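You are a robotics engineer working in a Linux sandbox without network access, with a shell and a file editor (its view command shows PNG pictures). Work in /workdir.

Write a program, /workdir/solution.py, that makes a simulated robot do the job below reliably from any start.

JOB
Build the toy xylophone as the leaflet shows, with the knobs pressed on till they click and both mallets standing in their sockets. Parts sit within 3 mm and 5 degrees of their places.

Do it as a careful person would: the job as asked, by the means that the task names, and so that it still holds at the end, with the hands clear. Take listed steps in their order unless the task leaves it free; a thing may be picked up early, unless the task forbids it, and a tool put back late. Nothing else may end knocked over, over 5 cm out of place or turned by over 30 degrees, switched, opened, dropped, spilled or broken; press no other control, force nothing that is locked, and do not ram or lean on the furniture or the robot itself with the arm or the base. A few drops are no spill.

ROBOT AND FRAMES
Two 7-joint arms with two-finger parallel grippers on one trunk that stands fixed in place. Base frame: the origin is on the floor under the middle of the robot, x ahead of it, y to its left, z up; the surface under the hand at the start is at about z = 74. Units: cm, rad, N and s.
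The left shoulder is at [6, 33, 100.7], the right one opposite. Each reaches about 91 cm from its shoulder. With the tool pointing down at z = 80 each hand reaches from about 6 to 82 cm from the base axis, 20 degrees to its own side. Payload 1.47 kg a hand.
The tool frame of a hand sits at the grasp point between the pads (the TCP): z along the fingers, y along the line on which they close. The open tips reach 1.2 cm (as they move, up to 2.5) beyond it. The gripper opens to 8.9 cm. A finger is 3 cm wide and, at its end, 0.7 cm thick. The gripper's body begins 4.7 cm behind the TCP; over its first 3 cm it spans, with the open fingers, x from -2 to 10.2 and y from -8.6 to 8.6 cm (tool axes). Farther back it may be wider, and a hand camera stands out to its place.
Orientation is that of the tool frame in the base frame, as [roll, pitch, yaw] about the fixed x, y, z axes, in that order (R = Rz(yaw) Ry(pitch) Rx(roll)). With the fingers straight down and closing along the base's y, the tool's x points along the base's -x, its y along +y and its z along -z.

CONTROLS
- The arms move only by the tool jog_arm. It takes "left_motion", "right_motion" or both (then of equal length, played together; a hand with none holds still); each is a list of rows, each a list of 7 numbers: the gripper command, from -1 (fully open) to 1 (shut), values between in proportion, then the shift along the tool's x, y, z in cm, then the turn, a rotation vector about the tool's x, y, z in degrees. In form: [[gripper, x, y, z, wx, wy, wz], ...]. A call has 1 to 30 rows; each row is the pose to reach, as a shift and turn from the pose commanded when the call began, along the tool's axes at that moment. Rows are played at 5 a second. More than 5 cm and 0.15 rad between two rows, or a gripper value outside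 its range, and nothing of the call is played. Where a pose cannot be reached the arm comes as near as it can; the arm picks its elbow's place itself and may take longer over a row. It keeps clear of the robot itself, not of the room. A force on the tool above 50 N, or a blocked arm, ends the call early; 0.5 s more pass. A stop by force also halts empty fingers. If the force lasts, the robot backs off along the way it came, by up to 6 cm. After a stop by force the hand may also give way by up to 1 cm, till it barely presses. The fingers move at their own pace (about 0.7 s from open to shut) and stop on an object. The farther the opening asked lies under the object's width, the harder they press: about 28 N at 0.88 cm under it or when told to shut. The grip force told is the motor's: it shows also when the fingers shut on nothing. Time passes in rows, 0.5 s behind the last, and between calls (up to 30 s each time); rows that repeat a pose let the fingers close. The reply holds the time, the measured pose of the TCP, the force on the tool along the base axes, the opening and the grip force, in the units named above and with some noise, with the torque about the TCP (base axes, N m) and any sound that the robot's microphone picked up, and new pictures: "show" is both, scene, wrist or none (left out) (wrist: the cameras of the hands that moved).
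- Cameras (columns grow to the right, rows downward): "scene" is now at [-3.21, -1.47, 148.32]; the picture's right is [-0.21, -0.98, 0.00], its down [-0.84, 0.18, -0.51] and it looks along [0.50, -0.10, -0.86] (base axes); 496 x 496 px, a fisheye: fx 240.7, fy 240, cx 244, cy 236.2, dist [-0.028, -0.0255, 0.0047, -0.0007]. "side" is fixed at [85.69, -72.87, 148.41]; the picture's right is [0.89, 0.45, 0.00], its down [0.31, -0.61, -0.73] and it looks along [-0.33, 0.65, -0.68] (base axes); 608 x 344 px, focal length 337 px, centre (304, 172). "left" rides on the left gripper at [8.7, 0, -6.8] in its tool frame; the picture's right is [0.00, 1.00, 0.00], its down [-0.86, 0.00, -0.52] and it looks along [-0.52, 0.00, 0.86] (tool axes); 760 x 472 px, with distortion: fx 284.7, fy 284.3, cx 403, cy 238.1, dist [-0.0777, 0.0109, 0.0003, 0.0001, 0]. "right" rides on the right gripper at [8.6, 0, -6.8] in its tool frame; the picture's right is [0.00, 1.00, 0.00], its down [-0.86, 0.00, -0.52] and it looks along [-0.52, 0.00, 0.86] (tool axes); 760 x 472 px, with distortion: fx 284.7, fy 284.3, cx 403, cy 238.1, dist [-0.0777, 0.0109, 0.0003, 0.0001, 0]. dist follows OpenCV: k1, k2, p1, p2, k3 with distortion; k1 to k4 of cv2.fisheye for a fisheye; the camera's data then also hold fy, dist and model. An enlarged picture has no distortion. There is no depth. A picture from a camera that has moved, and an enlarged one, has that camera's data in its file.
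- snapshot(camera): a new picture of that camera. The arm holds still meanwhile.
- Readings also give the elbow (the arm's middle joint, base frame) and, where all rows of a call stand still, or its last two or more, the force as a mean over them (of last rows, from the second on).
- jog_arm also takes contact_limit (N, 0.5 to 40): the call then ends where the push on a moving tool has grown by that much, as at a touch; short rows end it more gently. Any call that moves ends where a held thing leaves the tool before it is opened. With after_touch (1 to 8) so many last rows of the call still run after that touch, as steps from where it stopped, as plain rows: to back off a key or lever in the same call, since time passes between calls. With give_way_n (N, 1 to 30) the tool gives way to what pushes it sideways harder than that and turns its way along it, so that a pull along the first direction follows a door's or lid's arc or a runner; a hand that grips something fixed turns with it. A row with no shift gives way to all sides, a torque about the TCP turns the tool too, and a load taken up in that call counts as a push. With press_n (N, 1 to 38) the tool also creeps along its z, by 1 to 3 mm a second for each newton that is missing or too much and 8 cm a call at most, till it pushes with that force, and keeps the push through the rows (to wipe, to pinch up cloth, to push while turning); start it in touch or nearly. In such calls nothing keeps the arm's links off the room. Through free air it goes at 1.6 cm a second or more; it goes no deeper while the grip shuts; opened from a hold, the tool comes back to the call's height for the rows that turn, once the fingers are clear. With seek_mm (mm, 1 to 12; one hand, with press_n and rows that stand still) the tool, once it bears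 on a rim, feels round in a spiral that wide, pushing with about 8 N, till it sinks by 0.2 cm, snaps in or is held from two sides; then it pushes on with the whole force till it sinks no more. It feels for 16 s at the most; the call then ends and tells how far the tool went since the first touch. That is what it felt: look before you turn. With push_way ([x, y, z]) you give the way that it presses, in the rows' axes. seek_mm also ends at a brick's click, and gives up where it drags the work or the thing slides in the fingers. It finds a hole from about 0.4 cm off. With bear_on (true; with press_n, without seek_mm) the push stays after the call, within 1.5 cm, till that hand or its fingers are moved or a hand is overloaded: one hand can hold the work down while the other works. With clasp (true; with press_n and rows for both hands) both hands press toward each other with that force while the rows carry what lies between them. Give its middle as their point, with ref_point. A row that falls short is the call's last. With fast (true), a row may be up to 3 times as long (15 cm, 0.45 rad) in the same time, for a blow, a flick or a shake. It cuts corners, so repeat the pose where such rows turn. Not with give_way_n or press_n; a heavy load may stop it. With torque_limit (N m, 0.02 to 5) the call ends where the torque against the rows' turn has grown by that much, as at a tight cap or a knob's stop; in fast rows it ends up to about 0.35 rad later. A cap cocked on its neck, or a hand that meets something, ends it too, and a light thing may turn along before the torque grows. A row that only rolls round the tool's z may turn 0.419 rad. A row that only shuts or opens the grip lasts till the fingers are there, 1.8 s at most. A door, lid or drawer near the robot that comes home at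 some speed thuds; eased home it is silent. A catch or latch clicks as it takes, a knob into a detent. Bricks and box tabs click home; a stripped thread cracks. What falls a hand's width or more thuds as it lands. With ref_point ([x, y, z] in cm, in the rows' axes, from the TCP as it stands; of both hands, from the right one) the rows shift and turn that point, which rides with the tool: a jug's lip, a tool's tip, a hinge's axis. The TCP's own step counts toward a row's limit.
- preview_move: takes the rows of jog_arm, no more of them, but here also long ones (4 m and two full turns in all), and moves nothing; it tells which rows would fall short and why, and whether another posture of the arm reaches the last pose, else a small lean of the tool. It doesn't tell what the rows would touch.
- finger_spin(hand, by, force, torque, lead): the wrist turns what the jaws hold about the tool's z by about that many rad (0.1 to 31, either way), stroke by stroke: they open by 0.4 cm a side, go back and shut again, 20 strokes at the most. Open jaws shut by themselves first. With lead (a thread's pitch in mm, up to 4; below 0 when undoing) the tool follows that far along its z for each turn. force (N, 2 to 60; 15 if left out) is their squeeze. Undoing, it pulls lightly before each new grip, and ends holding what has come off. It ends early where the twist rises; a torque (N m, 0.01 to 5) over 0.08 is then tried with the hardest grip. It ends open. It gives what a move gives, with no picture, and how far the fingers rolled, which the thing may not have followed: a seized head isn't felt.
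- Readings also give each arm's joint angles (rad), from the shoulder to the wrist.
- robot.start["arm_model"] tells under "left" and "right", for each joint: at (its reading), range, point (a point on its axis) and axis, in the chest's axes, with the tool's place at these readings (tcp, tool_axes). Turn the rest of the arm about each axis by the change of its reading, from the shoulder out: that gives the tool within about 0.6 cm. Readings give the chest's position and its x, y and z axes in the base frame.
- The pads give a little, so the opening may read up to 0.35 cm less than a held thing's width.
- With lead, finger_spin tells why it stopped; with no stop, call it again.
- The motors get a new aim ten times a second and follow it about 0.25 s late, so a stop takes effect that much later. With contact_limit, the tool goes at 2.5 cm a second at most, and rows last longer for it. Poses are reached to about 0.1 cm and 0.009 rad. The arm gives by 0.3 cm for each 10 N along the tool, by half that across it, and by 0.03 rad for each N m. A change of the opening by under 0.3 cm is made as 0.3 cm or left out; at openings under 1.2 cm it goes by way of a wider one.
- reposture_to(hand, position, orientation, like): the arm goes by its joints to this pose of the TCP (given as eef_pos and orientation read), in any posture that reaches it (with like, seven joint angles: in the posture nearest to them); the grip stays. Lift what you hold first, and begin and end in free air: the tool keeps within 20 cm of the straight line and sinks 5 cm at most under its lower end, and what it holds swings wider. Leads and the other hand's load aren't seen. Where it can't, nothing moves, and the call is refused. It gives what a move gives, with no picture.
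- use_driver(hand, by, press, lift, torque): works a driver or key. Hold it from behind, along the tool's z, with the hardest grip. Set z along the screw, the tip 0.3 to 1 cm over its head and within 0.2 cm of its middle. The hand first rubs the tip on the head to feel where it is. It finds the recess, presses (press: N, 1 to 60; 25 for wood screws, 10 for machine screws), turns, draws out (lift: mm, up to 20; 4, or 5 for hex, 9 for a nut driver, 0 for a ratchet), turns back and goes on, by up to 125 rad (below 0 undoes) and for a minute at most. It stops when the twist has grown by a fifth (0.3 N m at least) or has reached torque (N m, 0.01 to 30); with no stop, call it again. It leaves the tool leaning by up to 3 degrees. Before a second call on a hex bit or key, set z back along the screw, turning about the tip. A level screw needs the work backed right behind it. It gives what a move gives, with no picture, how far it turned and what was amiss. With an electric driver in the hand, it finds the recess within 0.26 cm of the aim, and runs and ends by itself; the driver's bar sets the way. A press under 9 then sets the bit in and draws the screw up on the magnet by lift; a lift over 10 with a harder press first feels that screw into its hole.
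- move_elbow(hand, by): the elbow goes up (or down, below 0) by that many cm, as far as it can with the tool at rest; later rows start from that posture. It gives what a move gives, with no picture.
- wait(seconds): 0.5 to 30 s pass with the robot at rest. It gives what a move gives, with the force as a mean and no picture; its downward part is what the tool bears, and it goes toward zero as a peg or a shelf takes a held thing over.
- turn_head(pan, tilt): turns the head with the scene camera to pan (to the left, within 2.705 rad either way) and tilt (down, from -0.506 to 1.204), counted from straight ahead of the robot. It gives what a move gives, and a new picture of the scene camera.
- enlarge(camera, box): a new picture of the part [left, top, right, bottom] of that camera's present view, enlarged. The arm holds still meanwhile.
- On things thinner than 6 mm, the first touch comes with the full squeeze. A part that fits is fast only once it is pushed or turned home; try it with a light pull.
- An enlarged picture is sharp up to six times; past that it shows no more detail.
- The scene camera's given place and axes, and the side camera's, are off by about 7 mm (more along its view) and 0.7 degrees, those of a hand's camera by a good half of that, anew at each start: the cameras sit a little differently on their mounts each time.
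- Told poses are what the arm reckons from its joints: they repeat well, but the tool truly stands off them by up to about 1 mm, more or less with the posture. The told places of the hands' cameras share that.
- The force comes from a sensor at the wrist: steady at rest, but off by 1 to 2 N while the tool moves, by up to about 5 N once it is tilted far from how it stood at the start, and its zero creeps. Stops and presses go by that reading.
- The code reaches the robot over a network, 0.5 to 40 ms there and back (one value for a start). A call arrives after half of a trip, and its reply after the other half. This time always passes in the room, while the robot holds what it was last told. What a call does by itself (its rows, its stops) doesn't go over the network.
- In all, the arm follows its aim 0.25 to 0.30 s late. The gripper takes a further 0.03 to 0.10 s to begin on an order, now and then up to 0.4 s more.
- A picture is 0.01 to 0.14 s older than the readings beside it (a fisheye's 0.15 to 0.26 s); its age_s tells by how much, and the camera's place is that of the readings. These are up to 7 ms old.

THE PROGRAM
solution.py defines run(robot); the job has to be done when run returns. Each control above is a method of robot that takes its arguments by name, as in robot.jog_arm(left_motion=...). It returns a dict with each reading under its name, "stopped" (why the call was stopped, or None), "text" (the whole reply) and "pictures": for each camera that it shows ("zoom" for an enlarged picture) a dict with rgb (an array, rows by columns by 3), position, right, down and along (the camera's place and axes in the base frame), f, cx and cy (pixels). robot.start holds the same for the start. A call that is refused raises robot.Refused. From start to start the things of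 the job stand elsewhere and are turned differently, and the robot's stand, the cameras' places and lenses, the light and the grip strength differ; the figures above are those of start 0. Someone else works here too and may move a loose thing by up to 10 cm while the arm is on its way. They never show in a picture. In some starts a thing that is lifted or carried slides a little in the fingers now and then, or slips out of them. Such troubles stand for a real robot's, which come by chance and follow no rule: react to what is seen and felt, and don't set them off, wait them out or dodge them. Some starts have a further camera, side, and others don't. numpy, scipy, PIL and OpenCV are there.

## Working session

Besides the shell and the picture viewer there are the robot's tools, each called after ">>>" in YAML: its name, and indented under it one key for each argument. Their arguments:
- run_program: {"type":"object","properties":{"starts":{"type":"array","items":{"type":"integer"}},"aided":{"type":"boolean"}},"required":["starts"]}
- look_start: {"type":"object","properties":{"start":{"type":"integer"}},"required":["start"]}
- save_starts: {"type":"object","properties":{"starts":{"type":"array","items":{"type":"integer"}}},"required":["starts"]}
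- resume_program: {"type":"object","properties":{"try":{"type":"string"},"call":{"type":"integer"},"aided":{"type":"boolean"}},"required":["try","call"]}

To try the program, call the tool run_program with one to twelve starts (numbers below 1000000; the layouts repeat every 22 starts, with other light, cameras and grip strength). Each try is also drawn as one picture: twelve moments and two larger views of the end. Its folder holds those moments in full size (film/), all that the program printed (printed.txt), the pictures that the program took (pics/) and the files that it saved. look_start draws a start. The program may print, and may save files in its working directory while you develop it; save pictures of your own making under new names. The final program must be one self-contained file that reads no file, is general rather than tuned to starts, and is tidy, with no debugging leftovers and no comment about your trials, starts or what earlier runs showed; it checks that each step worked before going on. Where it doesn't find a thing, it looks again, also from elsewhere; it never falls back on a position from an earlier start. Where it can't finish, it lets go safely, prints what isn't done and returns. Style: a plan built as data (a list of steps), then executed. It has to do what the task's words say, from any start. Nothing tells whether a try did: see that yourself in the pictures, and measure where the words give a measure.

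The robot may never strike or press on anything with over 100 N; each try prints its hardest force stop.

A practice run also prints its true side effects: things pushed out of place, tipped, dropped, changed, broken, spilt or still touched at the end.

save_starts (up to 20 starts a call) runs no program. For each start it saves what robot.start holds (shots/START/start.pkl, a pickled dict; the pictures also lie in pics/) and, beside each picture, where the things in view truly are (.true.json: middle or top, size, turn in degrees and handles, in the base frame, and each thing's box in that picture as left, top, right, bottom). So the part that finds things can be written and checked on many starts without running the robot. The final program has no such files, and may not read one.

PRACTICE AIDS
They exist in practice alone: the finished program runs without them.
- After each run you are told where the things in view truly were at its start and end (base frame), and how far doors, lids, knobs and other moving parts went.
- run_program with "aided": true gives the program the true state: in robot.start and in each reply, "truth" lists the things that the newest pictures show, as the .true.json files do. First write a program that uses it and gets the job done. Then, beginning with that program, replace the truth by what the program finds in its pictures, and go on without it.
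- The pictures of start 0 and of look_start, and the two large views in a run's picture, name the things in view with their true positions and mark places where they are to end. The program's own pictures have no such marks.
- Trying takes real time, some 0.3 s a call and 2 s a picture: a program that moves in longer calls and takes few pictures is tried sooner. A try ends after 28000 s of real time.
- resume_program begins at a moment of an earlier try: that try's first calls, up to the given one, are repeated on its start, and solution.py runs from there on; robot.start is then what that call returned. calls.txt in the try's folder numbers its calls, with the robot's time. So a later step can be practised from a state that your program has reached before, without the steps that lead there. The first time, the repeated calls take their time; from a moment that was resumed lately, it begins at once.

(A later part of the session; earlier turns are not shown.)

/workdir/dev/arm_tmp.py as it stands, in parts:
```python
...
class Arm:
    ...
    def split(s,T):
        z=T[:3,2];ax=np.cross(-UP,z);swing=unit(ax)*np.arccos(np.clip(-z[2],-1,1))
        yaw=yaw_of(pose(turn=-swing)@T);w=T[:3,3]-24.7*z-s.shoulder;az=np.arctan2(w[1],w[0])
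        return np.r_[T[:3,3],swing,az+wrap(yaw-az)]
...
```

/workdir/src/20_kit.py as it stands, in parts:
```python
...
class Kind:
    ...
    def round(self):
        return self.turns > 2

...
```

>>> run_program:
  starts: [133,135,137,139,140,141,142,143,146,149,151,153]

```text
start 133: the program ran to its end; ended at 1120 s after 565 calls; force stops 0; side effects: none; picture: runs/025_start133/film.png
truly, at the start (base frame, cm): xylophone base middle [55.8, -3.6, 77.2], turned -93.0 degrees; brown rail middle [70.1, 17.4, 75.5], turned -87.0 degrees; brown rail middle [66.6, -13.2, 75.5], turned -89.0 degrees; red bar middle [53.7, 23.0, 74.5], turned -93.0 degrees; orange bar middle [44.0, -32.5, 74.5], turned -97.0 degrees; yellow bar middle [51.3, 46.1, 74.5], turned 116.0 degrees; green bar middle [57.7, 17.1, 74.5], turned -95.0 degrees; teal bar middle [54.7, -42.6, 74.5], turned 71.0 degrees; blue bar middle [48.3, -25.6, 74.5], turned -98.0 degrees; purple bar middle [49.3, 32.0, 74.5], turned -101.0 degrees; pink bar middle [83.2, -26.2, 74.5], turned 91.0 degrees; white keeper strip middle [77.6, 8.1, 74.5], turned -89.0 degrees; white keeper strip middle [72.2, -18.8, 74.5], turned -85.0 degrees; mallet middle [72.0, -40.3, 82.0], turned 84.0 degrees; mallet middle [77.6, -40.9, 82.0], turned 84.0 degrees; black knob middle [66.0, 42.8, 74.8], turned 113.0 degrees
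truly, at the end (base frame, cm): xylophone base middle [55.9, -3.7, 77.2], turned -93.0 degrees; brown rail middle [52.5, -1.8, 77.1], turned -89.0 degrees; brown rail middle [59.4, -2.1, 77.1], turned -97.0 degrees; red bar middle [56.5, 7.8, 77.4], turned -93.0 degrees; orange bar middle [56.3, 5.1, 77.4], turned -93.0 degrees; yellow bar middle [56.2, 2.3, 77.4], turned 88.0 degrees; green bar middle [56.1, -0.5, 77.4], turned -93.0 degrees; teal bar middle [55.8, -3.3, 77.4], turned 87.0 degrees; blue bar middle [55.7, -6.1, 77.4], turned -93.0 degrees; purple bar middle [55.6, -8.9, 77.4], turned -93.0 degrees; pink bar middle [55.4, -11.7, 77.4], turned 88.0 degrees; white keeper strip middle [52.5, -1.8, 79.0], turned -89.0 degrees; white keeper strip middle [59.4, -2.2, 79.0], turned -97.0 degrees; mallet middle [57.0, -18.2, 83.1], turned 31.0 degrees; mallet middle [53.4, -18.2, 83.1], turned 99.0 degrees; black knob middle [52.7, -14.6, 80.4], turned -24.0 degrees
Setback: the fingers did not get hold of the teal bar.
Setback: the fingers did not get hold of the knob.
The xylophone is built.

start 135: the program ran to its end; ended at 1066 s after 543 calls; force stops 0; side effects: none; picture: runs/025_start135/film.png
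truly, at the start (base frame, cm): xylophone base middle [57.7, 10.3, 77.2], turned -83.0 degrees; brown rail middle [69.7, 23.0, 75.5], turned -89.0 degrees; brown rail middle [70.7, -7.6, 75.5], turned -91.0 degrees; red bar middle [52.8, 33.6, 74.5], turned -90.0 degrees; orange bar middle [45.7, -28.3, 74.5], turned -76.0 degrees; yellow bar middle [73.6, 56.4, 74.5], turned -91.0 degrees; green bar middle [83.7, 37.4, 74.5], turned -141.0 degrees; teal bar middle [36.7, -34.9, 74.5], turned 89.0 degrees; blue bar middle [40.4, -9.1, 74.5], turned -58.0 degrees; purple bar middle [52.6, 41.3, 74.5], turned 81.0 degrees; pink bar middle [74.7, -39.3, 74.5], turned -138.0 degrees; white keeper strip middle [73.4, 24.0, 74.5], turned -92.0 degrees; white keeper strip middle [74.9, -5.4, 74.5], turned -85.0 degrees; mallet middle [67.7, -27.5, 82.0], turned 78.0 degrees; mallet middle [73.1, -28.7, 82.0], turned 78.0 degrees; black knob middle [67.5, 40.3, 74.8], turned 31.0 degrees
truly, at the end (base frame, cm): xylophone base middle [57.7, 10.3, 77.2], turned -83.0 degrees; brown rail middle [61.0, 12.4, 77.1], turned 93.0 degrees; brown rail middle [54.1, 11.6, 77.1], turned -79.0 degrees; red bar middle [56.5, 21.7, 77.4], turned -84.0 degrees; orange bar middle [56.8, 18.9, 77.4], turned -84.0 degrees; yellow bar middle [57.1, 16.2, 77.4], turned -84.0 degrees; green bar middle [57.4, 13.4, 77.4], turned -84.0 degrees; teal bar middle [57.7, 10.6, 77.4], turned 97.0 degrees; blue bar middle [58.1, 7.9, 77.4], turned -84.0 degrees; purple bar middle [58.3, 5.1, 77.4], turned 96.0 degrees; pink bar middle [58.7, 2.3, 77.4], turned -83.0 degrees; white keeper strip middle [61.0, 12.4, 79.0], turned -87.0 degrees; white keeper strip middle [54.1, 11.5, 79.0], turned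 -79.0 degrees; mallet middle [61.7, -4.1, 83.1], turned 84.0 degrees; mallet middle [57.6, -4.4, 83.1], turned 142.0 degrees; black knob middle [61.6, -0.4, 80.4], turned -67.0 degrees
Setback: the fingers did not get hold of the orange bar.
Setback: the fingers did not get hold of the orange bar.
Setback: the pink bar is not where it was.
The xylophone is built.

start 137: the program ran to its end; ended at 805 s after 438 calls; force stops 0; side effects: none; picture: runs/025_start137/film.png
truly, at the start (base frame, cm): xylophone base middle [46.2, 1.0, 77.2], turned -33.0 degrees; brown rail middle [70.4, 18.7, 75.5], turned -92.0 degrees; brown rail middle [69.4, -15.5, 75.5], turned -90.0 degrees; red bar middle [56.6, 29.9, 74.5], turned -87.0 degrees; orange bar middle [83.5, -32.9, 74.5], turned 46.0 degrees; yellow bar middle [50.4, 39.3, 74.5], turned -97.0 degrees; green bar middle [55.1, 21.2, 74.5], turned -107.0 degrees; teal bar middle [40.8, -26.6, 74.5], turned 38.0 degrees; blue bar middle [56.6, -18.2, 74.5], turned -89.0 degrees; purple bar middle [49.3, 48.3, 74.5], turned 75.0 degrees; pink bar middle [58.2, -29.6, 74.5], turned 115.0 degrees; white keeper strip middle [76.4, 22.1, 74.5], turned -91.0 degrees; white keeper strip middle [74.3, -10.5, 74.5], turned -90.0 degrees; mallet middle [59.2, -37.4, 82.0], turned 66.0 degrees; mallet middle [64.4, -39.7, 82.0], turned 66.0 degrees; black knob middle [85.8, 38.4, 74.8], turned 138.0 degrees
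truly, at the end (base frame, cm): xylophone base middle [46.2, 1.0, 77.2], turned -33.0 degrees; brown rail middle [46.6, 4.9, 77.1], turned -37.0 degrees; brown rail middle [42.9, -0.9, 77.1], turned 151.0 degrees; red bar middle [36.5, 7.2, 77.4], turned 148.0 degrees; orange bar middle [38.9, 5.8, 77.4], turned 147.0 degrees; yellow bar middle [41.2, 4.2, 77.4], turned 147.0 degrees; green bar middle [43.6, 2.8, 77.4], turned 148.0 degrees; teal bar middle [46.0, 1.3, 77.4], turned 147.0 degrees; blue bar middle [48.3, -0.3, 77.4], turned -33.0 degrees; purple bar middle [50.6, -1.9, 77.4], turned -33.0 degrees; pink bar middle [52.9, -3.4, 77.4], turned 147.0 degrees; white keeper strip middle [46.6, 4.9, 79.0], turned 143.0 degrees; white keeper strip middle [42.8, -0.9, 79.0], turned -29.0 degrees; mallet middle [57.3, -8.5, 83.1], turned 104.0 degrees; mallet middle [59.8, -5.2, 83.1], turned -175.0 degrees; black knob middle [31.6, 5.2, 80.4], turned 144.0 degrees
The xylophone is built.

start 139: the program ran to its end; ended at 989 s after 514 calls; force stops 0; side effects: none; picture: runs/025_start139/film.png
truly, at the start (base frame, cm): xylophone base middle [54.6, -6.1, 77.2], turned -101.0 degrees; brown rail middle [70.6, 12.7, 75.5], turned -91.0 degrees; brown rail middle [68.0, -21.0, 75.5], turned -88.0 degrees; red bar middle [57.3, 15.9, 74.5], turned -98.0 degrees; orange bar middle [51.3, -41.1, 74.5], turned -84.0 degrees; yellow bar middle [57.9, 38.7, 74.5], turned -79.0 degrees; green bar middle [65.2, 29.3, 74.5], turned 90.0 degrees; teal bar middle [38.3, -48.1, 74.5], turned -76.0 degrees; blue bar middle [56.1, -27.5, 74.5], turned -95.0 degrees; purple bar middle [77.7, 39.4, 74.5], turned -170.0 degrees; pink bar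 middle [51.0, -32.4, 74.5], turned -89.0 degrees; white keeper strip middle [75.2, 6.4, 74.5], turned -88.0 degrees; white keeper strip middle [74.0, -24.4, 74.5], turned -85.0 degrees; mallet middle [71.4, -43.0, 82.0], turned 86.0 degrees; mallet middle [77.0, -43.4, 82.0], turned 86.0 degrees; black knob middle [44.6, 19.1, 74.8], turned -44.0 degrees
truly, at the end (base frame, cm): xylophone base middle [54.5, -6.1, 77.2], turned -101.0 degrees; brown rail middle [51.5, -3.8, 77.1], turned -97.0 degrees; brown rail middle [58.3, -5.1, 77.1], turned -105.0 degrees; red bar middle [56.8, 5.2, 77.4], turned -102.0 degrees; orange bar middle [56.2, 2.4, 77.4], turned -101.0 degrees; yellow bar middle [55.7, -0.4, 77.4], turned -101.0 degrees; green bar middle [55.1, -3.0, 77.4], turned 78.0 degrees; teal bar middle [54.6, -5.9, 77.4], turned -101.0 degrees; blue bar middle [54.1, -8.6, 77.4], turned -101.0 degrees; purple bar middle [53.6, -11.4, 77.4], turned -101.0 degrees; pink bar middle [53.0, -14.1, 77.4], turned -101.0 degrees; white keeper strip middle [51.5, -3.9, 79.0], turned 83.0 degrees; white keeper strip middle [58.3, -5.1, 79.0], turned -105.0 degrees; mallet middle [53.8, -20.9, 83.1], turned 70.0 degrees; mallet middle [49.7, -20.2, 83.1], turned 93.0 degrees; black knob middle [53.1, 8.9, 80.4], turned -164.0 degrees
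Setback: the fingers did not get hold of the blue bar.
Setback: the fingers did not get hold of the purple bar.
The xylophone is built.

start 140: the program ran to its end; ended at 956 s after 505 calls; force stops 0; side effects: none; picture: runs/025_start140/film.png
truly, at the start (base frame, cm): xylophone base middle [45.4, 0.3, 77.2], turned 2.0 degrees; brown rail middle [69.3, 40.4, 75.5], turned -179.0 degrees; brown rail middle [65.6, -18.3, 75.5], turned 93.0 degrees; red bar middle [54.9, 23.4, 74.5], turned -95.0 degrees; orange bar middle [49.3, -38.3, 74.5], turned -90.0 degrees; yellow bar middle [60.2, 28.6, 74.5], turned -95.0 degrees; green bar middle [47.0, 18.3, 74.5], turned -90.0 degrees; teal bar middle [51.6, -48.3, 74.5], turned 89.0 degrees; blue bar middle [55.2, -17.6, 74.5], turned -88.0 degrees; purple bar middle [42.3, 33.0, 74.5], turned 180.0 degrees; pink bar middle [52.4, -31.4, 74.5], turned -125.0 degrees; white keeper strip middle [74.0, 13.5, 74.5], turned -90.0 degrees; white keeper strip middle [72.8, -17.0, 74.5], turned -94.0 degrees; mallet middle [68.4, -37.0, 82.0], turned 75.0 degrees; mallet middle [73.8, -38.4, 82.0], turned 75.0 degrees; black knob middle [67.8, 7.8, 74.8], turned -73.0 degrees
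truly, at the end (base frame, cm): xylophone base middle [45.5, 0.3, 77.2], turned 3.0 degrees; brown rail middle [43.6, 3.6, 77.1], turned 179.0 degrees; brown rail middle [44.0, -3.3, 77.1], turned 7.0 degrees; red bar middle [34.0, -0.3, 77.4], turned -176.0 degrees; orange bar middle [36.8, -0.2, 77.4], turned 3.0 degrees; yellow bar middle [39.6, 0.0, 77.4], turned -177.0 degrees; green bar middle [42.4, 0.1, 77.4], turned -177.0 degrees; teal bar middle [45.1, 0.2, 77.4], turned -178.0 degrees; blue bar middle [48.0, 0.4, 77.4], turned 3.0 degrees; purple bar middle [50.8, 0.6, 77.4], turned 2.0 degrees; pink bar middle [53.6, 0.6, 77.4], turned 3.0 degrees; white keeper strip middle [43.6, 3.7, 79.0], turned 179.0 degrees; white keeper strip middle [44.0, -3.2, 79.0], turned -173.0 degrees; mallet middle [60.4, -1.1, 83.1], turned 154.0 degrees; mallet middle [60.2, 2.9, 83.1], turned 159.0 degrees; black knob middle [56.4, 3.4, 80.4], turned -18.0 degrees
Setback: the fingers did not get hold of the orange bar.
The xylophone is built.

start 141: the program ran to its end; ended at 958 s after 492 calls; force stops 0; side effects: none; picture: runs/025_start141/film.png
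truly, at the start (base frame, cm): xylophone base middle [48.3, -3.1, 77.2], turned -74.0 degrees; brown rail middle [68.1, 14.5, 75.5], turned -88.0 degrees; brown rail middle [67.2, -22.5, 75.5], turned -90.0 degrees; red bar middle [56.1, 23.2, 74.5], turned -85.0 degrees; orange bar middle [53.0, -32.4, 74.5], turned -52.0 degrees; yellow bar middle [45.6, 35.3, 74.5], turned -34.0 degrees; green bar middle [55.4, 17.9, 74.5], turned -92.0 degrees; teal bar middle [62.3, -47.7, 74.5], turned 91.0 degrees; blue bar middle [56.5, -24.0, 74.5], turned -90.0 degrees; purple bar middle [58.0, 49.6, 74.5], turned -34.0 degrees; pink bar middle [63.1, -1.3, 74.5], turned -10.0 degrees; white keeper strip middle [72.8, 12.8, 74.5], turned -95.0 degrees; white keeper strip middle [90.0, -32.4, 74.5], turned -78.0 degrees; mallet middle [68.4, -40.7, 82.0], turned 89.0 degrees; mallet middle [74.0, -40.8, 82.0], turned 89.0 degrees; black knob middle [82.0, 29.3, 74.8], turned 136.0 degrees
truly, at the end (base frame, cm): xylophone base middle [48.3, -3.1, 77.2], turned -74.0 degrees; brown rail middle [44.5, -2.4, 77.1], turned -70.0 degrees; brown rail middle [51.1, -0.5, 77.1], turned -78.0 degrees; red bar middle [45.2, 8.0, 77.4], turned -75.0 degrees; orange bar middle [45.9, 5.3, 77.4], turned -74.0 degrees; yellow bar middle [46.6, 2.6, 77.4], turned -74.0 degrees; green bar middle [47.4, -0.1, 77.4], turned -74.0 degrees; teal bar middle [48.2, -2.8, 77.4], turned -74.0 degrees; blue bar middle [49.0, -5.4, 77.4], turned -74.0 degrees; purple bar middle [49.7, -8.2, 77.4], turned -74.0 degrees; pink bar middle [50.5, -11.0, 77.4], turned 106.0 degrees; white keeper strip middle [51.1, -0.5, 79.0], turned 102.0 degrees; white keeper strip middle [44.4, -2.4, 79.0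], turned -70.0 degrees; mallet middle [54.4, -16.8, 83.1], turned 108.0 degrees; mallet middle [50.3, -17.8, 83.1], turned 117.0 degrees; black knob middle [48.8, -14.5, 80.4], turned 121.0 degrees
The xylophone is built.

start 142: the program ran to its end; ended at 1073 s after 531 calls; force stops 0; side effects: none; picture: runs/025_start142/film.png
truly, at the start (base frame, cm): xylophone base middle [47.1, 7.0, 77.2], turned -156.0 degrees; brown rail middle [68.9, 21.5, 75.5], turned -91.0 degrees; brown rail middle [69.5, -8.1, 75.5], turned -93.0 degrees; red bar middle [36.4, 26.5, 74.5], turned -84.0 degrees; orange bar middle [42.2, -25.7, 74.5], turned -97.0 degrees; yellow bar middle [53.4, 27.9, 74.5], turned 107.0 degrees; green bar middle [81.5, 39.5, 74.5], turned 148.0 degrees; teal bar middle [56.9, -36.4, 74.5], turned 114.0 degrees; blue bar middle [86.3, -27.1, 74.5], turned 153.0 degrees; purple bar middle [36.7, 38.9, 74.5], turned -28.0 degrees; pink bar middle [46.6, -15.6, 74.5], turned -93.0 degrees; white keeper strip middle [73.7, 24.7, 74.5], turned -90.0 degrees; white keeper strip middle [73.3, -9.7, 74.5], turned -89.0 degrees; mallet middle [70.3, -30.9, 82.0], turned 83.0 degrees; mallet middle [75.9, -31.6, 82.0], turned 83.0 degrees; black knob middle [51.2, 48.0, 74.8], turned -103.0 degrees
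truly, at the end (base frame, cm): xylophone base middle [47.1, 7.1, 77.2], turned -156.0 degrees; brown rail middle [47.2, 10.9, 77.1], turned 28.0 degrees; brown rail middle [50.1, 4.6, 77.1], turned -160.0 degrees; red bar middle [57.6, 11.8, 77.4], turned -156.0 degrees; orange bar middle [55.1, 10.6, 77.4], turned 24.0 degrees; yellow bar middle [52.5, 9.5, 77.4], turned 24.0 degrees; green bar middle [49.9, 8.4, 77.4], turned 24.0 degrees; teal bar middle [47.4, 7.2, 77.4], turned -156.0 degrees; blue bar middle [44.9, 6.1, 77.4], turned -156.0 degrees; purple bar middle [42.3, 4.9, 77.4], turned -156.0 degrees; pink bar middle [39.8, 3.8, 77.4], turned -156.0 degrees; white keeper strip middle [47.2, 11.0, 79.0], turned 28.0 degrees; white keeper strip middle [50.1, 4.6, 79.0], turned -160.0 degrees; mallet middle [34.7, -0.7, 83.1], turned 129.0 degrees; mallet middle [32.8, 3.1, 83.1], turned -163.0 degrees; black knob middle [38.0, 0.2, 80.4], turned 5.0 degrees
Setback: the fingers did not get hold of the keeper strip.
The xylophone is built.

start 143: the program ran to its end; ended at 758 s after 414 calls; force stops 0; side effects: none; picture: runs/025_start143/film.png
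truly, at the start (base frame, cm): xylophone base middle [51.2, 7.3, 77.2], turned -96.0 degrees; brown rail middle [69.0, 23.5, 75.5], turned -90.0 degrees; brown rail middle [70.8, -8.6, 75.5], turned -95.0 degrees; red bar middle [51.1, 34.1, 74.5], turned -85.0 degrees; orange bar middle [50.7, -25.6, 74.5], turned -97.0 degrees; yellow bar middle [46.1, 49.7, 74.5], turned 154.0 degrees; green bar middle [48.8, 27.5, 74.5], turned -88.0 degrees; teal bar middle [50.2, -31.6, 74.5], turned 100.0 degrees; blue bar middle [61.6, -18.8, 74.5], turned 90.0 degrees; purple bar middle [68.3, 46.7, 74.5], turned 6.0 degrees; pink bar middle [65.5, -26.9, 74.5], turned 108.0 degrees; white keeper strip middle [74.9, 21.0, 74.5], turned -88.0 degrees; white keeper strip middle [75.9, -11.2, 74.5], turned 88.0 degrees; mallet middle [74.3, -30.2, 82.0], turned 88.0 degrees; mallet middle [79.9, -30.3, 82.0], turned 88.0 degrees; black knob middle [64.3, 19.2, 74.8], turned 40.0 degrees
truly, at the end (base frame, cm): xylophone base middle [51.2, 7.3, 77.2], turned -96.0 degrees; brown rail middle [54.8, 8.6, 77.1], turned -100.0 degrees; brown rail middle [47.9, 9.3, 77.1], turned -92.0 degrees; red bar middle [52.4, 18.6, 77.4], turned -96.0 degrees; orange bar middle [52.0, 15.9, 77.4], turned -96.0 degrees; yellow bar middle [51.7, 13.1, 77.4], turned 84.0 degrees; green bar middle [51.4, 10.3, 77.4], turned -96.0 degrees; teal bar middle [51.3, 7.6, 77.4], turned 84.0 degrees; blue bar middle [50.9, 4.8, 77.4], turned 84.0 degrees; purple bar middle [50.6, 2.0, 77.4], turned -96.0 degrees; pink bar middle [50.3, -0.7, 77.4], turned 84.0 degrees; white keeper strip middle [54.8, 8.6, 79.0], turned 80.0 degrees; white keeper strip middle [47.9, 9.3, 79.0], turned -92.0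 degrees; mallet middle [51.6, -7.5, 83.1], turned 70.0 degrees; mallet middle [47.9, -7.0, 83.1], turned 85.0 degrees; black knob middle [57.0, 21.2, 80.4], turned -32.0 degrees
The xylophone is built.

start 146: the program ran to its end; ended at 773 s after 422 calls; force stops 0; side effects: none; picture: runs/025_start146/film.png
truly, at the start (base frame, cm): xylophone base middle [53.8, -4.1, 77.2], turned -92.0 degrees; brown rail middle [67.0, 11.0, 75.5], turned -89.0 degrees; brown rail middle [65.8, -18.6, 75.5], turned -94.0 degrees; red bar middle [53.8, 24.4, 74.5], turned -84.0 degrees; orange bar middle [41.0, -32.6, 74.5], turned -13.0 degrees; yellow bar middle [52.9, 40.5, 74.5], turned 179.0 degrees; green bar middle [46.5, 16.6, 74.5], turned -86.0 degrees; teal bar middle [79.8, -46.1, 74.5], turned 55.0 degrees; blue bar middle [56.3, -24.6, 74.5], turned -100.0 degrees; purple bar middle [66.1, 42.4, 74.5], turned -68.0 degrees; pink bar middle [54.9, -33.8, 74.5], turned -80.0 degrees; white keeper strip middle [72.8, 16.2, 74.5], turned -93.0 degrees; white keeper strip middle [70.7, -19.5, 74.5], turned -94.0 degrees; mallet middle [60.9, -42.9, 82.0], turned 107.0 degrees; mallet middle [66.2, -41.2, 82.0], turned 107.0 degrees; black knob middle [65.6, 31.7, 74.8], turned -82.0 degrees
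truly, at the end (base frame, cm): xylophone base middle [53.8, -4.1, 77.2], turned -92.0 degrees; brown rail middle [57.3, -2.5, 77.1], turned -96.0 degrees; brown rail middle [50.4, -2.3, 77.1], turned -88.0 degrees; red bar middle [54.2, 7.4, 77.4], turned -92.0 degrees; orange bar middle [54.1, 4.6, 77.4], turned -92.0 degrees; yellow bar middle [54.0, 1.8, 77.4], turned 88.0 degrees; green bar middle [53.9, -1.0, 77.4], turned -92.0 degrees; teal bar middle [53.8, -3.8, 77.4], turned 88.0 degrees; blue bar middle [53.8, -6.5, 77.4], turned -92.0 degrees; purple bar middle [53.6, -9.4, 77.4], turned -92.0 degrees; pink bar middle [53.5, -12.1, 77.4], turned -92.0 degrees; white keeper strip middle [50.4, -2.2, 79.0], turned 92.0 degrees; white keeper strip middle [57.3, -2.5, 79.0], turned -96.0 degrees; mallet middle [55.1, -18.9, 83.1], turned 145.0 degrees; mallet middle [51.3, -18.4, 83.1], turned 165.0 degrees; black knob middle [50.0, 10.6, 80.4], turned -134.0 degrees
The xylophone is built.

start 149: the program ran to its end; ended at 814 s after 464 calls; force stops 0; side effects: none; picture: runs/025_start149/film.png
truly, at the start (base frame, cm): xylophone base middle [50.3, -3.0, 77.2], turned -83.0 degrees; brown rail middle [70.2, 14.1, 75.5], turned -87.0 degrees; brown rail middle [68.4, -20.9, 75.5], turned -91.0 degrees; red bar middle [56.5, 23.7, 74.5], turned -91.0 degrees; orange bar middle [50.9, -35.8, 74.5], turned -105.0 degrees; yellow bar middle [47.0, 33.5, 74.5], turned 15.0 degrees; green bar middle [45.2, 18.5, 74.5], turned -83.0 degrees; teal bar middle [47.5, -45.8, 74.5], turned -68.0 degrees; blue bar middle [51.9, -25.5, 74.5], turned 88.0 degrees; purple bar middle [60.1, 33.0, 74.5], turned -138.0 degrees; pink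 bar middle [79.6, -38.9, 74.5], turned -26.0 degrees; white keeper strip middle [74.5, 14.0, 74.5], turned -91.0 degrees; white keeper strip middle [73.1, -16.4, 74.5], turned -85.0 degrees; mallet middle [64.3, -42.9, 82.0], turned 104.0 degrees; mallet middle [69.8, -41.6, 82.0], turned 104.0 degrees; black knob middle [72.9, 39.0, 74.8], turned -176.0 degrees
truly, at the end (base frame, cm): xylophone base middle [50.2, -3.0, 77.2], turned -83.0 degrees; brown rail middle [46.6, -1.7, 77.1], turned 101.0 degrees; brown rail middle [53.5, -0.8, 77.1], turned -87.0 degrees; red bar middle [48.9, 8.5, 77.4], turned -83.0 degrees; orange bar middle [49.2, 5.7, 77.4], turned -83.0 degrees; yellow bar middle [49.6, 2.8, 77.4], turned 97.0 degrees; green bar middle [50.0, 0.1, 77.4], turned -83.0 degrees; teal bar middle [50.3, -2.7, 77.4], turned -83.0 degrees; blue bar middle [50.6, -5.4, 77.4], turned 97.0 degrees; purple bar middle [50.9, -8.2, 77.4], turned -83.0 degrees; pink bar middle [51.3, -10.9, 77.4], turned -83.0 degrees; white keeper strip middle [46.6, -1.7, 79.0], turned 101.0 degrees; white keeper strip middle [53.4, -0.8, 79.0], turned -87.0 degrees; mallet middle [54.2, -17.3, 83.1], turned 151.0 degrees; mallet middle [50.2, -17.8, 83.1], turned 119.0 degrees; black knob middle [49.0, -14.3, 80.4], turned 80.0 degrees
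The xylophone is built.

start 151: the program ran to its end; ended at 1646 s after 853 calls; force stops 0; side effects: none; picture: runs/025_start151/film.png
truly, at the start (base frame, cm): xylophone base middle [44.3, -4.3, 77.2], turned 60.0 degrees; brown rail middle [68.7, 11.2, 75.5], turned -88.0 degrees; brown rail middle [66.6, -20.1, 75.5], turned -90.0 degrees; red bar middle [55.9, 44.6, 74.5], turned 124.0 degrees; orange bar middle [42.7, -31.1, 74.5], turned -162.0 degrees; yellow bar middle [58.9, 29.0, 74.5], turned 172.0 degrees; green bar middle [59.4, 17.6, 74.5], turned -90.0 degrees; teal bar middle [58.0, -41.2, 74.5], turned -139.0 degrees; blue bar middle [78.1, -51.0, 74.5], turned -56.0 degrees; purple bar middle [43.4, 24.7, 74.5], turned 76.0 degrees; pink bar middle [60.1, -28.9, 74.5], turned -38.0 degrees; white keeper strip middle [75.0, 12.6, 74.5], turned 84.0 degrees; white keeper strip middle [72.2, -18.6, 74.5], turned -101.0 degrees; mallet middle [71.2, -39.3, 82.0], turned 92.0 degrees; mallet middle [76.8, -39.0, 82.0], turned 92.0 degrees; black knob middle [67.7, 38.4, 74.8], turned -143.0 degrees
truly, at the end (base frame, cm): xylophone base middle [44.3, -4.3, 77.2], turned 60.0 degrees; brown rail middle [40.5, -4.1, 77.1], turned -124.0 degrees; brown rail middle [46.5, -7.5, 77.1], turned -116.0 degrees; red bar middle [38.6, -14.3, 77.4], turned 60.0 degrees; orange bar middle [40.0, -11.9, 77.4], turned -120.0 degrees; yellow bar middle [41.4, -9.4, 77.4], turned 61.0 degrees; green bar middle [42.8, -7.0, 77.4], turned -120.0 degrees; teal bar middle [44.2, -4.5, 77.4], turned -119.0 degrees; blue bar middle [45.6, -2.2, 77.4], turned -120.0 degrees; purple bar middle [47.0, 0.2, 77.4], turned 60.0 degrees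; pink bar middle [48.4, 2.7, 77.4], turned -120.0 degrees; white keeper strip middle [40.5, -4.1, 79.0], turned -123.0 degrees; white keeper strip middle [46.5, -7.5, 79.0], turned 64.0 degrees; mallet middle [49.6, 9.5, 83.1], turned -40.0 degrees; mallet middle [53.6, 7.5, 83.1], turned 140.0 degrees; black knob middle [52.1, 4.0, 80.4], turned 117.0 degrees
Setback: the fingers did not get hold of the keeper strip.
Setback: the mallet does not go into its seat.
Setback: the fingers did not get hold of the mallet.
Setback: the fingers did not get hold of the mallet.
Setback: the fingers did not get hold of the mallet.
Setback: the fingers did not get hold of the mallet.
The xylophone is built.

start 153: the program ran to its end; ended at 820 s after 450 calls; force stops 0; side effects: none; picture: runs/025_start153/film.png
truly, at the start (base frame, cm): xylophone base middle [43.4, -4.7, 77.2], turned 2.0 degrees; brown rail middle [67.6, 5.7, 75.5], turned -89.0 degrees; brown rail middle [68.0, -25.0, 75.5], turned -88.0 degrees; red bar middle [35.8, 17.1, 74.5], turned -76.0 degrees; orange bar middle [51.3, -40.7, 74.5], turned -82.0 degrees; yellow bar middle [63.6, 39.9, 74.5], turned 145.0 degrees; green bar middle [53.9, 14.8, 74.5], turned 62.0 degrees; teal bar middle [58.0, -45.9, 74.5], turned -89.0 degrees; blue bar middle [61.8, -52.4, 74.5], turned -97.0 degrees; purple bar middle [43.3, 37.7, 74.5], turned 47.0 degrees; pink bar middle [50.9, -23.1, 74.5], turned 66.0 degrees; white keeper strip middle [72.1, 9.1, 74.5], turned -86.0 degrees; white keeper strip middle [73.7, -23.6, 74.5], turned -92.0 degrees; mallet middle [73.8, -46.5, 82.0], turned 112.0 degrees; mallet middle [78.9, -44.4, 82.0], turned 112.0 degrees; black knob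 middle [60.1, 23.2, 74.8], turned 33.0 degrees
truly, at the end (base frame, cm): xylophone base middle [43.3, -4.7, 77.2], turned 3.0 degrees; brown rail middle [41.4, -1.4, 77.1], turned -1.0 degrees; brown rail middle [41.7, -8.3, 77.1], turned -174.0 degrees; red bar middle [31.8, -5.3, 77.4], turned -178.0 degrees; orange bar middle [34.6, -5.1, 77.4], turned 3.0 degrees; yellow bar middle [37.5, -5.0, 77.4], turned 3.0 degrees; green bar middle [40.2, -4.9, 77.4], turned 3.0 degrees; teal bar middle [43.0, -4.7, 77.4], turned 3.0 degrees; blue bar middle [45.7, -4.6, 77.4], turned 3.0 degrees; purple bar middle [48.5, -4.5, 77.4], turned 2.0 degrees; pink bar middle [51.4, -4.3, 77.4], turned -177.0 degrees; white keeper strip middle [41.4, -1.4, 79.0], turned 179.0 degrees; white keeper strip middle [41.7, -8.3, 79.0], turned -173.0 degrees; mallet middle [58.3, -5.9, 83.1], turned 119.0 degrees; mallet middle [57.9, -1.8, 83.1], turned -133.0 degrees; black knob middle [54.3, -1.6, 80.4], turned -3.0 degrees
The xylophone is built.
```

```bash
cd /workdir; ls runs/025_start151 runs/025_start151/film; ls runs/025_start151/pics | tail -100 | tr '\n' ' '; sed -n '470,480p' runs/025_start151/calls.txt | cut -c1-300
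```

```text
runs/025_start151:
calls.txt
film
film.png
pics
printed.txt
solution.py

runs/025_start151/film:
00_0s.png
01_53s.png
02_101s.png
03_162s.png
04_252s.png
05_393s.png
06_563s.png
07_777s.png
08_958s.png
09_1188s.png
10_1396s.png
11_1646s.png
765_right.json 765_right.png 767_right.json 767_right.png 769_right.json 769_right.png 774_right.json 774_right.png 776_right.json 776_right.png 778_right.json 778_right.png 780_right.json 780_right.png 785_right.json 785_right.png 796_left.json 796_left.png 798_left.json 798_left.png 800_left.json 800_left.png 802_left.json 802_left.png 804_left.json 804_left.png 807_right.json 807_right.png 810_right.json 810_right.png 812_right.json 812_right.png 814_right.json 814_right.png 816_right.json 816_right.png 820_right.json 820_right.png 822_right.json 822_right.png 824_right.json 824_right.png 826_right.json 826_right.png 831_right.json 831_right.png 836_right.json 836_right.png 840_right.json 840_right.png 842_right.json 842_right.png 844_right.json 844_right.png 846_right.json 846_right.png 850_right.json 850_right.png 852_right.json 852_right.png 856_right.json 856_right.png 858_right.json 858_right.png 863_right.json 863_right.png 865_right.json 865_right.png 867_right.json 867_right.png 872_right.json 872_right.png 874_right.json 874_right.png 879_right.json 879_right.png 881_right.json 881_right.png 883_right.json 883_right.png 885_right.json 885_right.png 890_right.json 890_right.png 892_right.json 892_right.png 894_right.json 894_right.png 896_right.json 896_right.png 901_right.json 901_right.png 903_right.json 903_right.png 905_right.json 905_right.png 907_right.json 907_right.png 914_right.json 914_right.png 470 872.1 s jog_arm
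471 873.1 s jog_arm
472 874.1 s jog_arm
473 874.9 s jog_arm
474 876.6 s jog_arm
475 877.6 s jog_arm
476 878.6 s jog_arm
477 879.6 s jog_arm
478 880.6 s jog_arm
479 881.6 s jog_arm
480 882.4 s jog_arm
```

View /workdir/runs/025_start151/film.png

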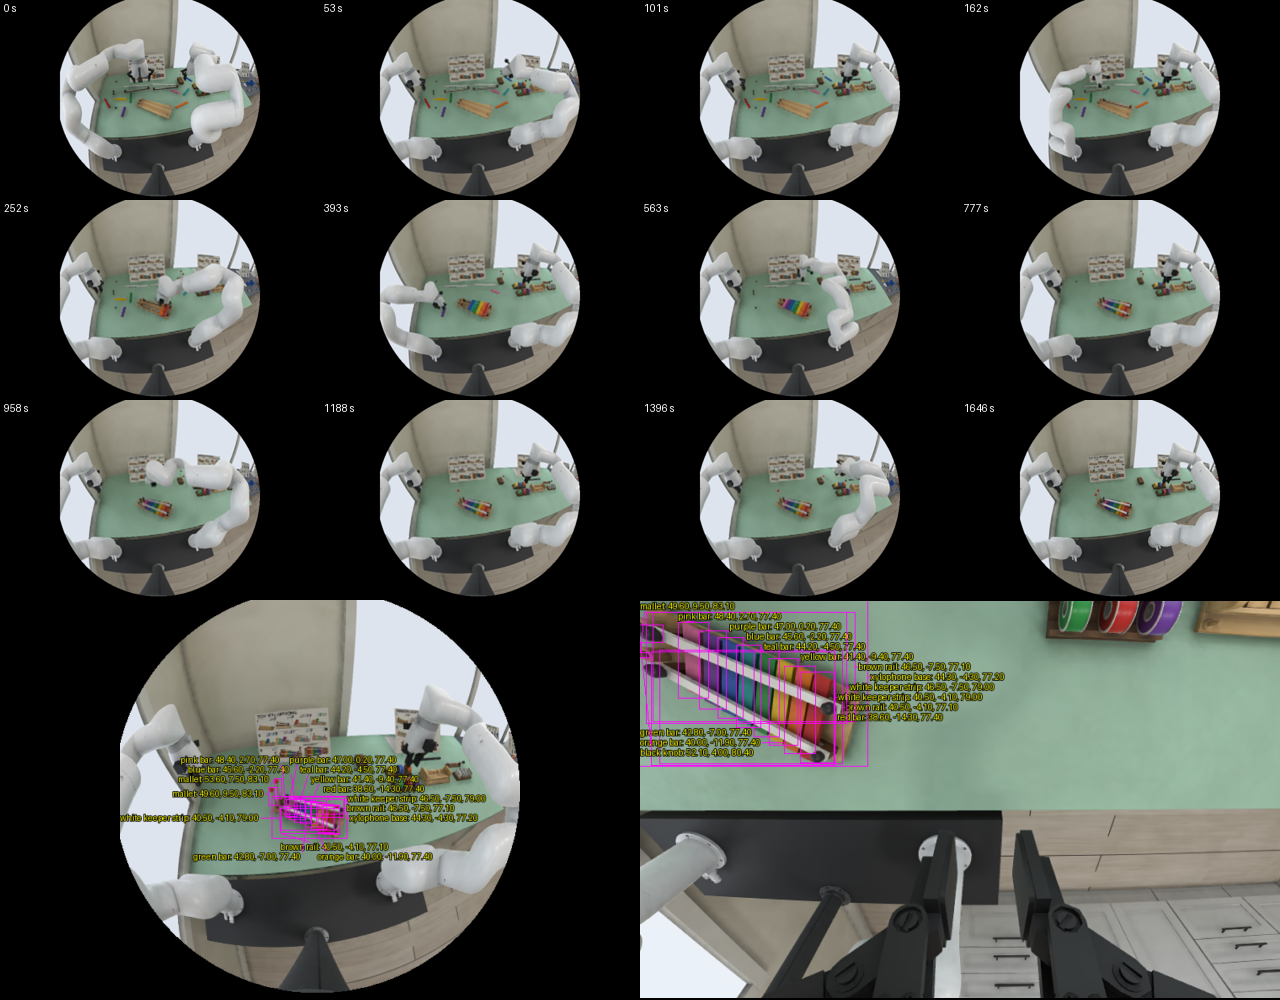

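```bash
cd /workdir; cat > dev/sheet.py <<'E'
import sys,glob,json,numpy as np
from PIL import Image,ImageDraw
run=sys.argv[1];files=sorted((f for f in glob.glob(f'/workdir/runs/{run}/pics/*.png') if not f.split('/')[-1].startswith('000')),key=lambda f:int(f.split('/')[-1].split('_')[0]))
if len(sys.argv)==2:
    for k,f in enumerate(files):
        j=json.load(open(f[:-4]+'.json'));print(k,f.split('/')[-1][:-4],np.round(j['position'],1).tolist(),end=' | ')
else:
    ks=[int(a) for a in sys.argv[3:]];n=int(sys.argv[2]);W=1520//n;H=int(W*472/760)
    out=Image.new('RGB',(W*n,H*((len(ks)+n-1)//n)))
    for i,k in enumerate(ks):
        im=Image.open(files[k]).convert('RGB').resize((W,H),Image.LANCZOS);ImageDraw.Draw(im).text((4,4),f'{k} {files[k].split("/")[-1]}',fill='red');out.paste(im,(i%n*W,i//n*H))
    out.save('/workdir/dev/a.png')
E
python3 dev/sheet.py 025_start151 | tr '|' '\n' | sed -n '108,175p' | tr '\n' '|'
```

```text
 107 414_left [50.6, -4.8, 90.8] | 108 421_left [52.2, -4.8, 92.9] | 109 434_left [76.2, 46.6, 89.6] | 110 439_left [76.1, 46.6, 89.6] | 111 441_left [36.6, -26.6, 93.1] | 112 443_left [36.7, -26.7, 90.8] | 113 450_left [36.7, -26.6, 92.9] | 114 463_left [92.3, 38.6, 93.4] | 115 468_left [92.2, 38.6, 93.4] | 116 470_left [32.8, -18.6, 97.0] | 117 472_left [32.7, -18.6, 94.7] | 118 480_left [33.5, -23.4, 93.0] | 119 494_right [79.8, -41.8, 102.4] | 120 499_right [79.8, -41.7, 102.4] | 121 501_right [57.9, 14.8, 103.1] | 122 503_right [57.8, 15.2, 100.6] | 123 507_right [57.9, 15.2, 100.5] | 124 509_right [57.9, 15.2, 100.6] | 125 514_right [57.9, 15.2, 100.5] | 126 516_right [57.9, 15.2, 100.6] | 127 521_right [57.8, 15.2, 100.6] | 128 523_right [57.7, 15.3, 100.6] | 129 528_right [57.9, 15.2, 100.5] | 130 530_right [57.9, 15.2, 100.7] | 131 535_right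 [57.9, 15.3, 100.6] | 132 537_right [57.9, 15.3, 100.6] | 133 542_right [57.8, 15.0, 100.6] | 134 544_right [57.8, 15.1, 100.6] | 135 546_right [57.8, 15.2, 100.6] | 136 551_right [57.9, 15.2, 100.7] | 137 553_right [57.7, 15.2, 100.6] | 138 564_left [49.8, 33.0, 116.8] | 139 566_left [58.0, 33.0, 112.0] | 140 568_left [77.0, 33.0, 111.9] | 141 570_left [73.0, 5.0, 112.0] | 142 572_left [53.0, 5.0, 112.0] | 143 575_right [46.7, -42.0, 116.6] | 144 577_right [58.0, -33.1, 111.9] | 145 579_right [77.0, -33.2, 111.9] | 146 581_right [73.0, -5.1, 111.9] | 147 584_right [53.1, -5.0, 111.8] | 148 588_right [66.0, -49.9, 106.2] | 149 590_right [74.9, -38.9, 106.2] | 150 592_right [80.0, -49.9, 106.2] | 151 594_right [74.9, -60.9, 106.2] | 152 599_right [85.8, -44.6, 93.2] | 153 606_left [49.7, 33.0, 116.8] | 154 608_left [52.0, 40.0, 112.0] | 155 610_left [71.1, 40.0, 112.0] | 156 612_left [67.1, 12.0, 112.0] | 157 614_left [47.1, 12.0, 112.0] | 158 617_right [46.7, -42.0, 116.7] | 159 619_right [52.0, -40.1, 111.9] | 160 621_right [71.0, -40.1, 111.9] | 161 623_right [67.0, -12.1, 112.0] | 162 625_right [47.0, -12.1, 111.9] | 163 630_right [65.8, -49.9, 106.2] | 164 632_right [74.9, -38.9, 106.2] | 165 634_right [79.9, -49.9, 106.2] | 166 636_right [74.9, -60.9, 106.2] | 167 641_right [83.7, -36.6, 103.9] | 168 646_right [83.7, -36.7, 103.9] | 169 648_right [56.9, 13.3, 104.6] | 170 650_right [57.0, 13.7, 102.3] | 171 655_right [57.0, 13.7, 104.9] | 172 661_right [85.7, -44.7, 93.2] | 173 667_left [49.7, 33.0, 116.8] | 174 669_left [58.0, 33.0, 112.1] |
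```

```bash
cd /workdir; python3 dev/sheet.py 025_start151 3 119 120 121 122 123 137 145 148 150 152 164 172
```

```text
(no output)
```

View /workdir/dev/a.png

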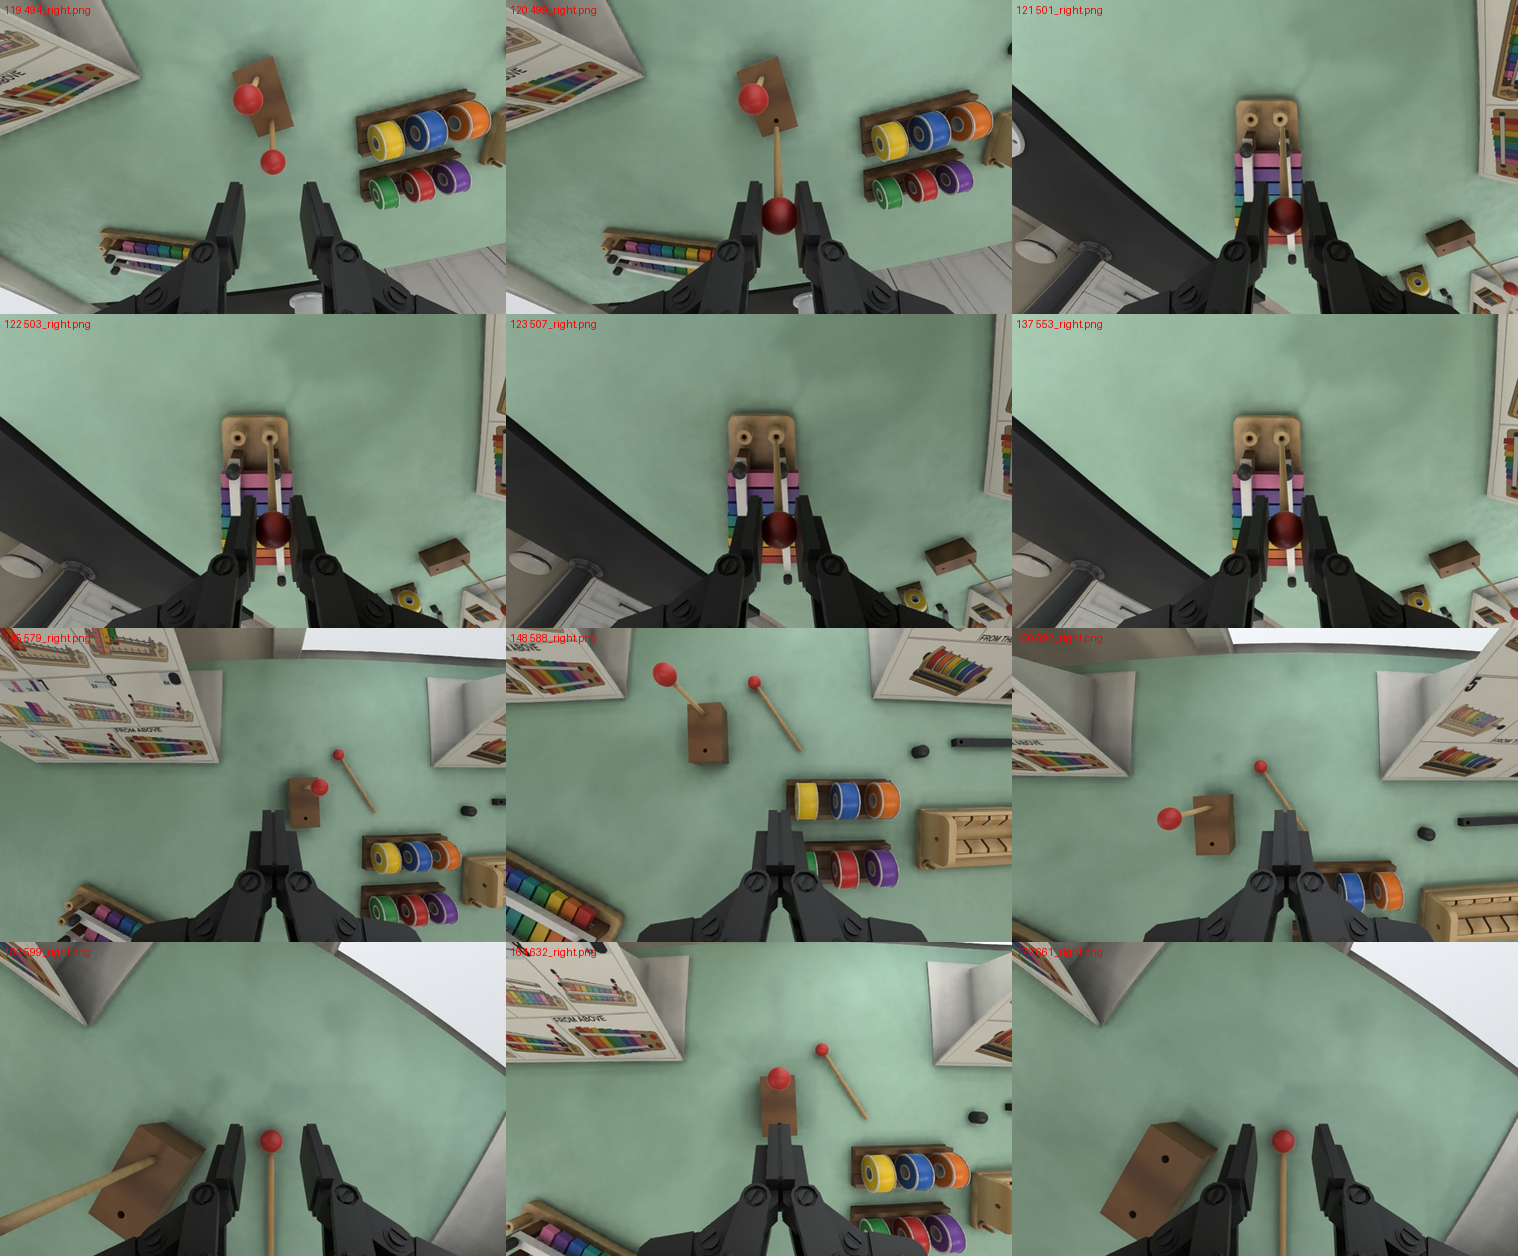

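```bash
cd /workdir; cat > dev/v.py <<'E'
import glob,numpy as np
from PIL import Image,ImageDraw
files=sorted((f for f in glob.glob('/workdir/runs/025_start151/pics/*.png') if not f.split('/')[-1].startswith('000')),key=lambda f:int(f.split('/')[-1].split('_')[0]))
out=Image.new('RGB',(1500,900))
for i,k in enumerate((120,121,122,124,170)):
    im=Image.open(files[k]).convert('RGB').crop((380,160,440,340)).resize((300,900),Image.BICUBIC);ImageDraw.Draw(im).text((4,4),str(k),fill='red');out.paste(im,(300*i,0))
out.save('dev/a.png')
E
python3 dev/v.py; sed -n '488,515p' runs/025_start151/calls.txt | tr '\n' ';'
```

```text
488 891.9 s jog_arm;489 892.8 s jog_arm;490 893.8 s jog_arm;491 894.8 s jog_arm;492 895.8 s jog_arm;493 896.8 s jog_arm;494 897.7 s jog_arm;495 898.7 s jog_arm;496 899.5 s jog_arm;497 901.4 s jog_arm;498 902.3 s jog_arm;499 903.3 s jog_arm;500 904.3 s jog_arm;501 905.3 s jog_arm;502 906.3 s jog_arm;503 907.1 s jog_arm;504 908.9 s jog_arm;505 909.9 s jog_arm;506 914.3 s jog_arm;507 916.1 s jog_arm;508 917.3 s jog_arm;509 918.5 s jog_arm;510 921.9 s jog_arm;511 922.8 s jog_arm;512 925.3 s jog_arm;513 926.2 s jog_arm;514 928.9 s jog_arm;515 929.8 s jog_arm;
```

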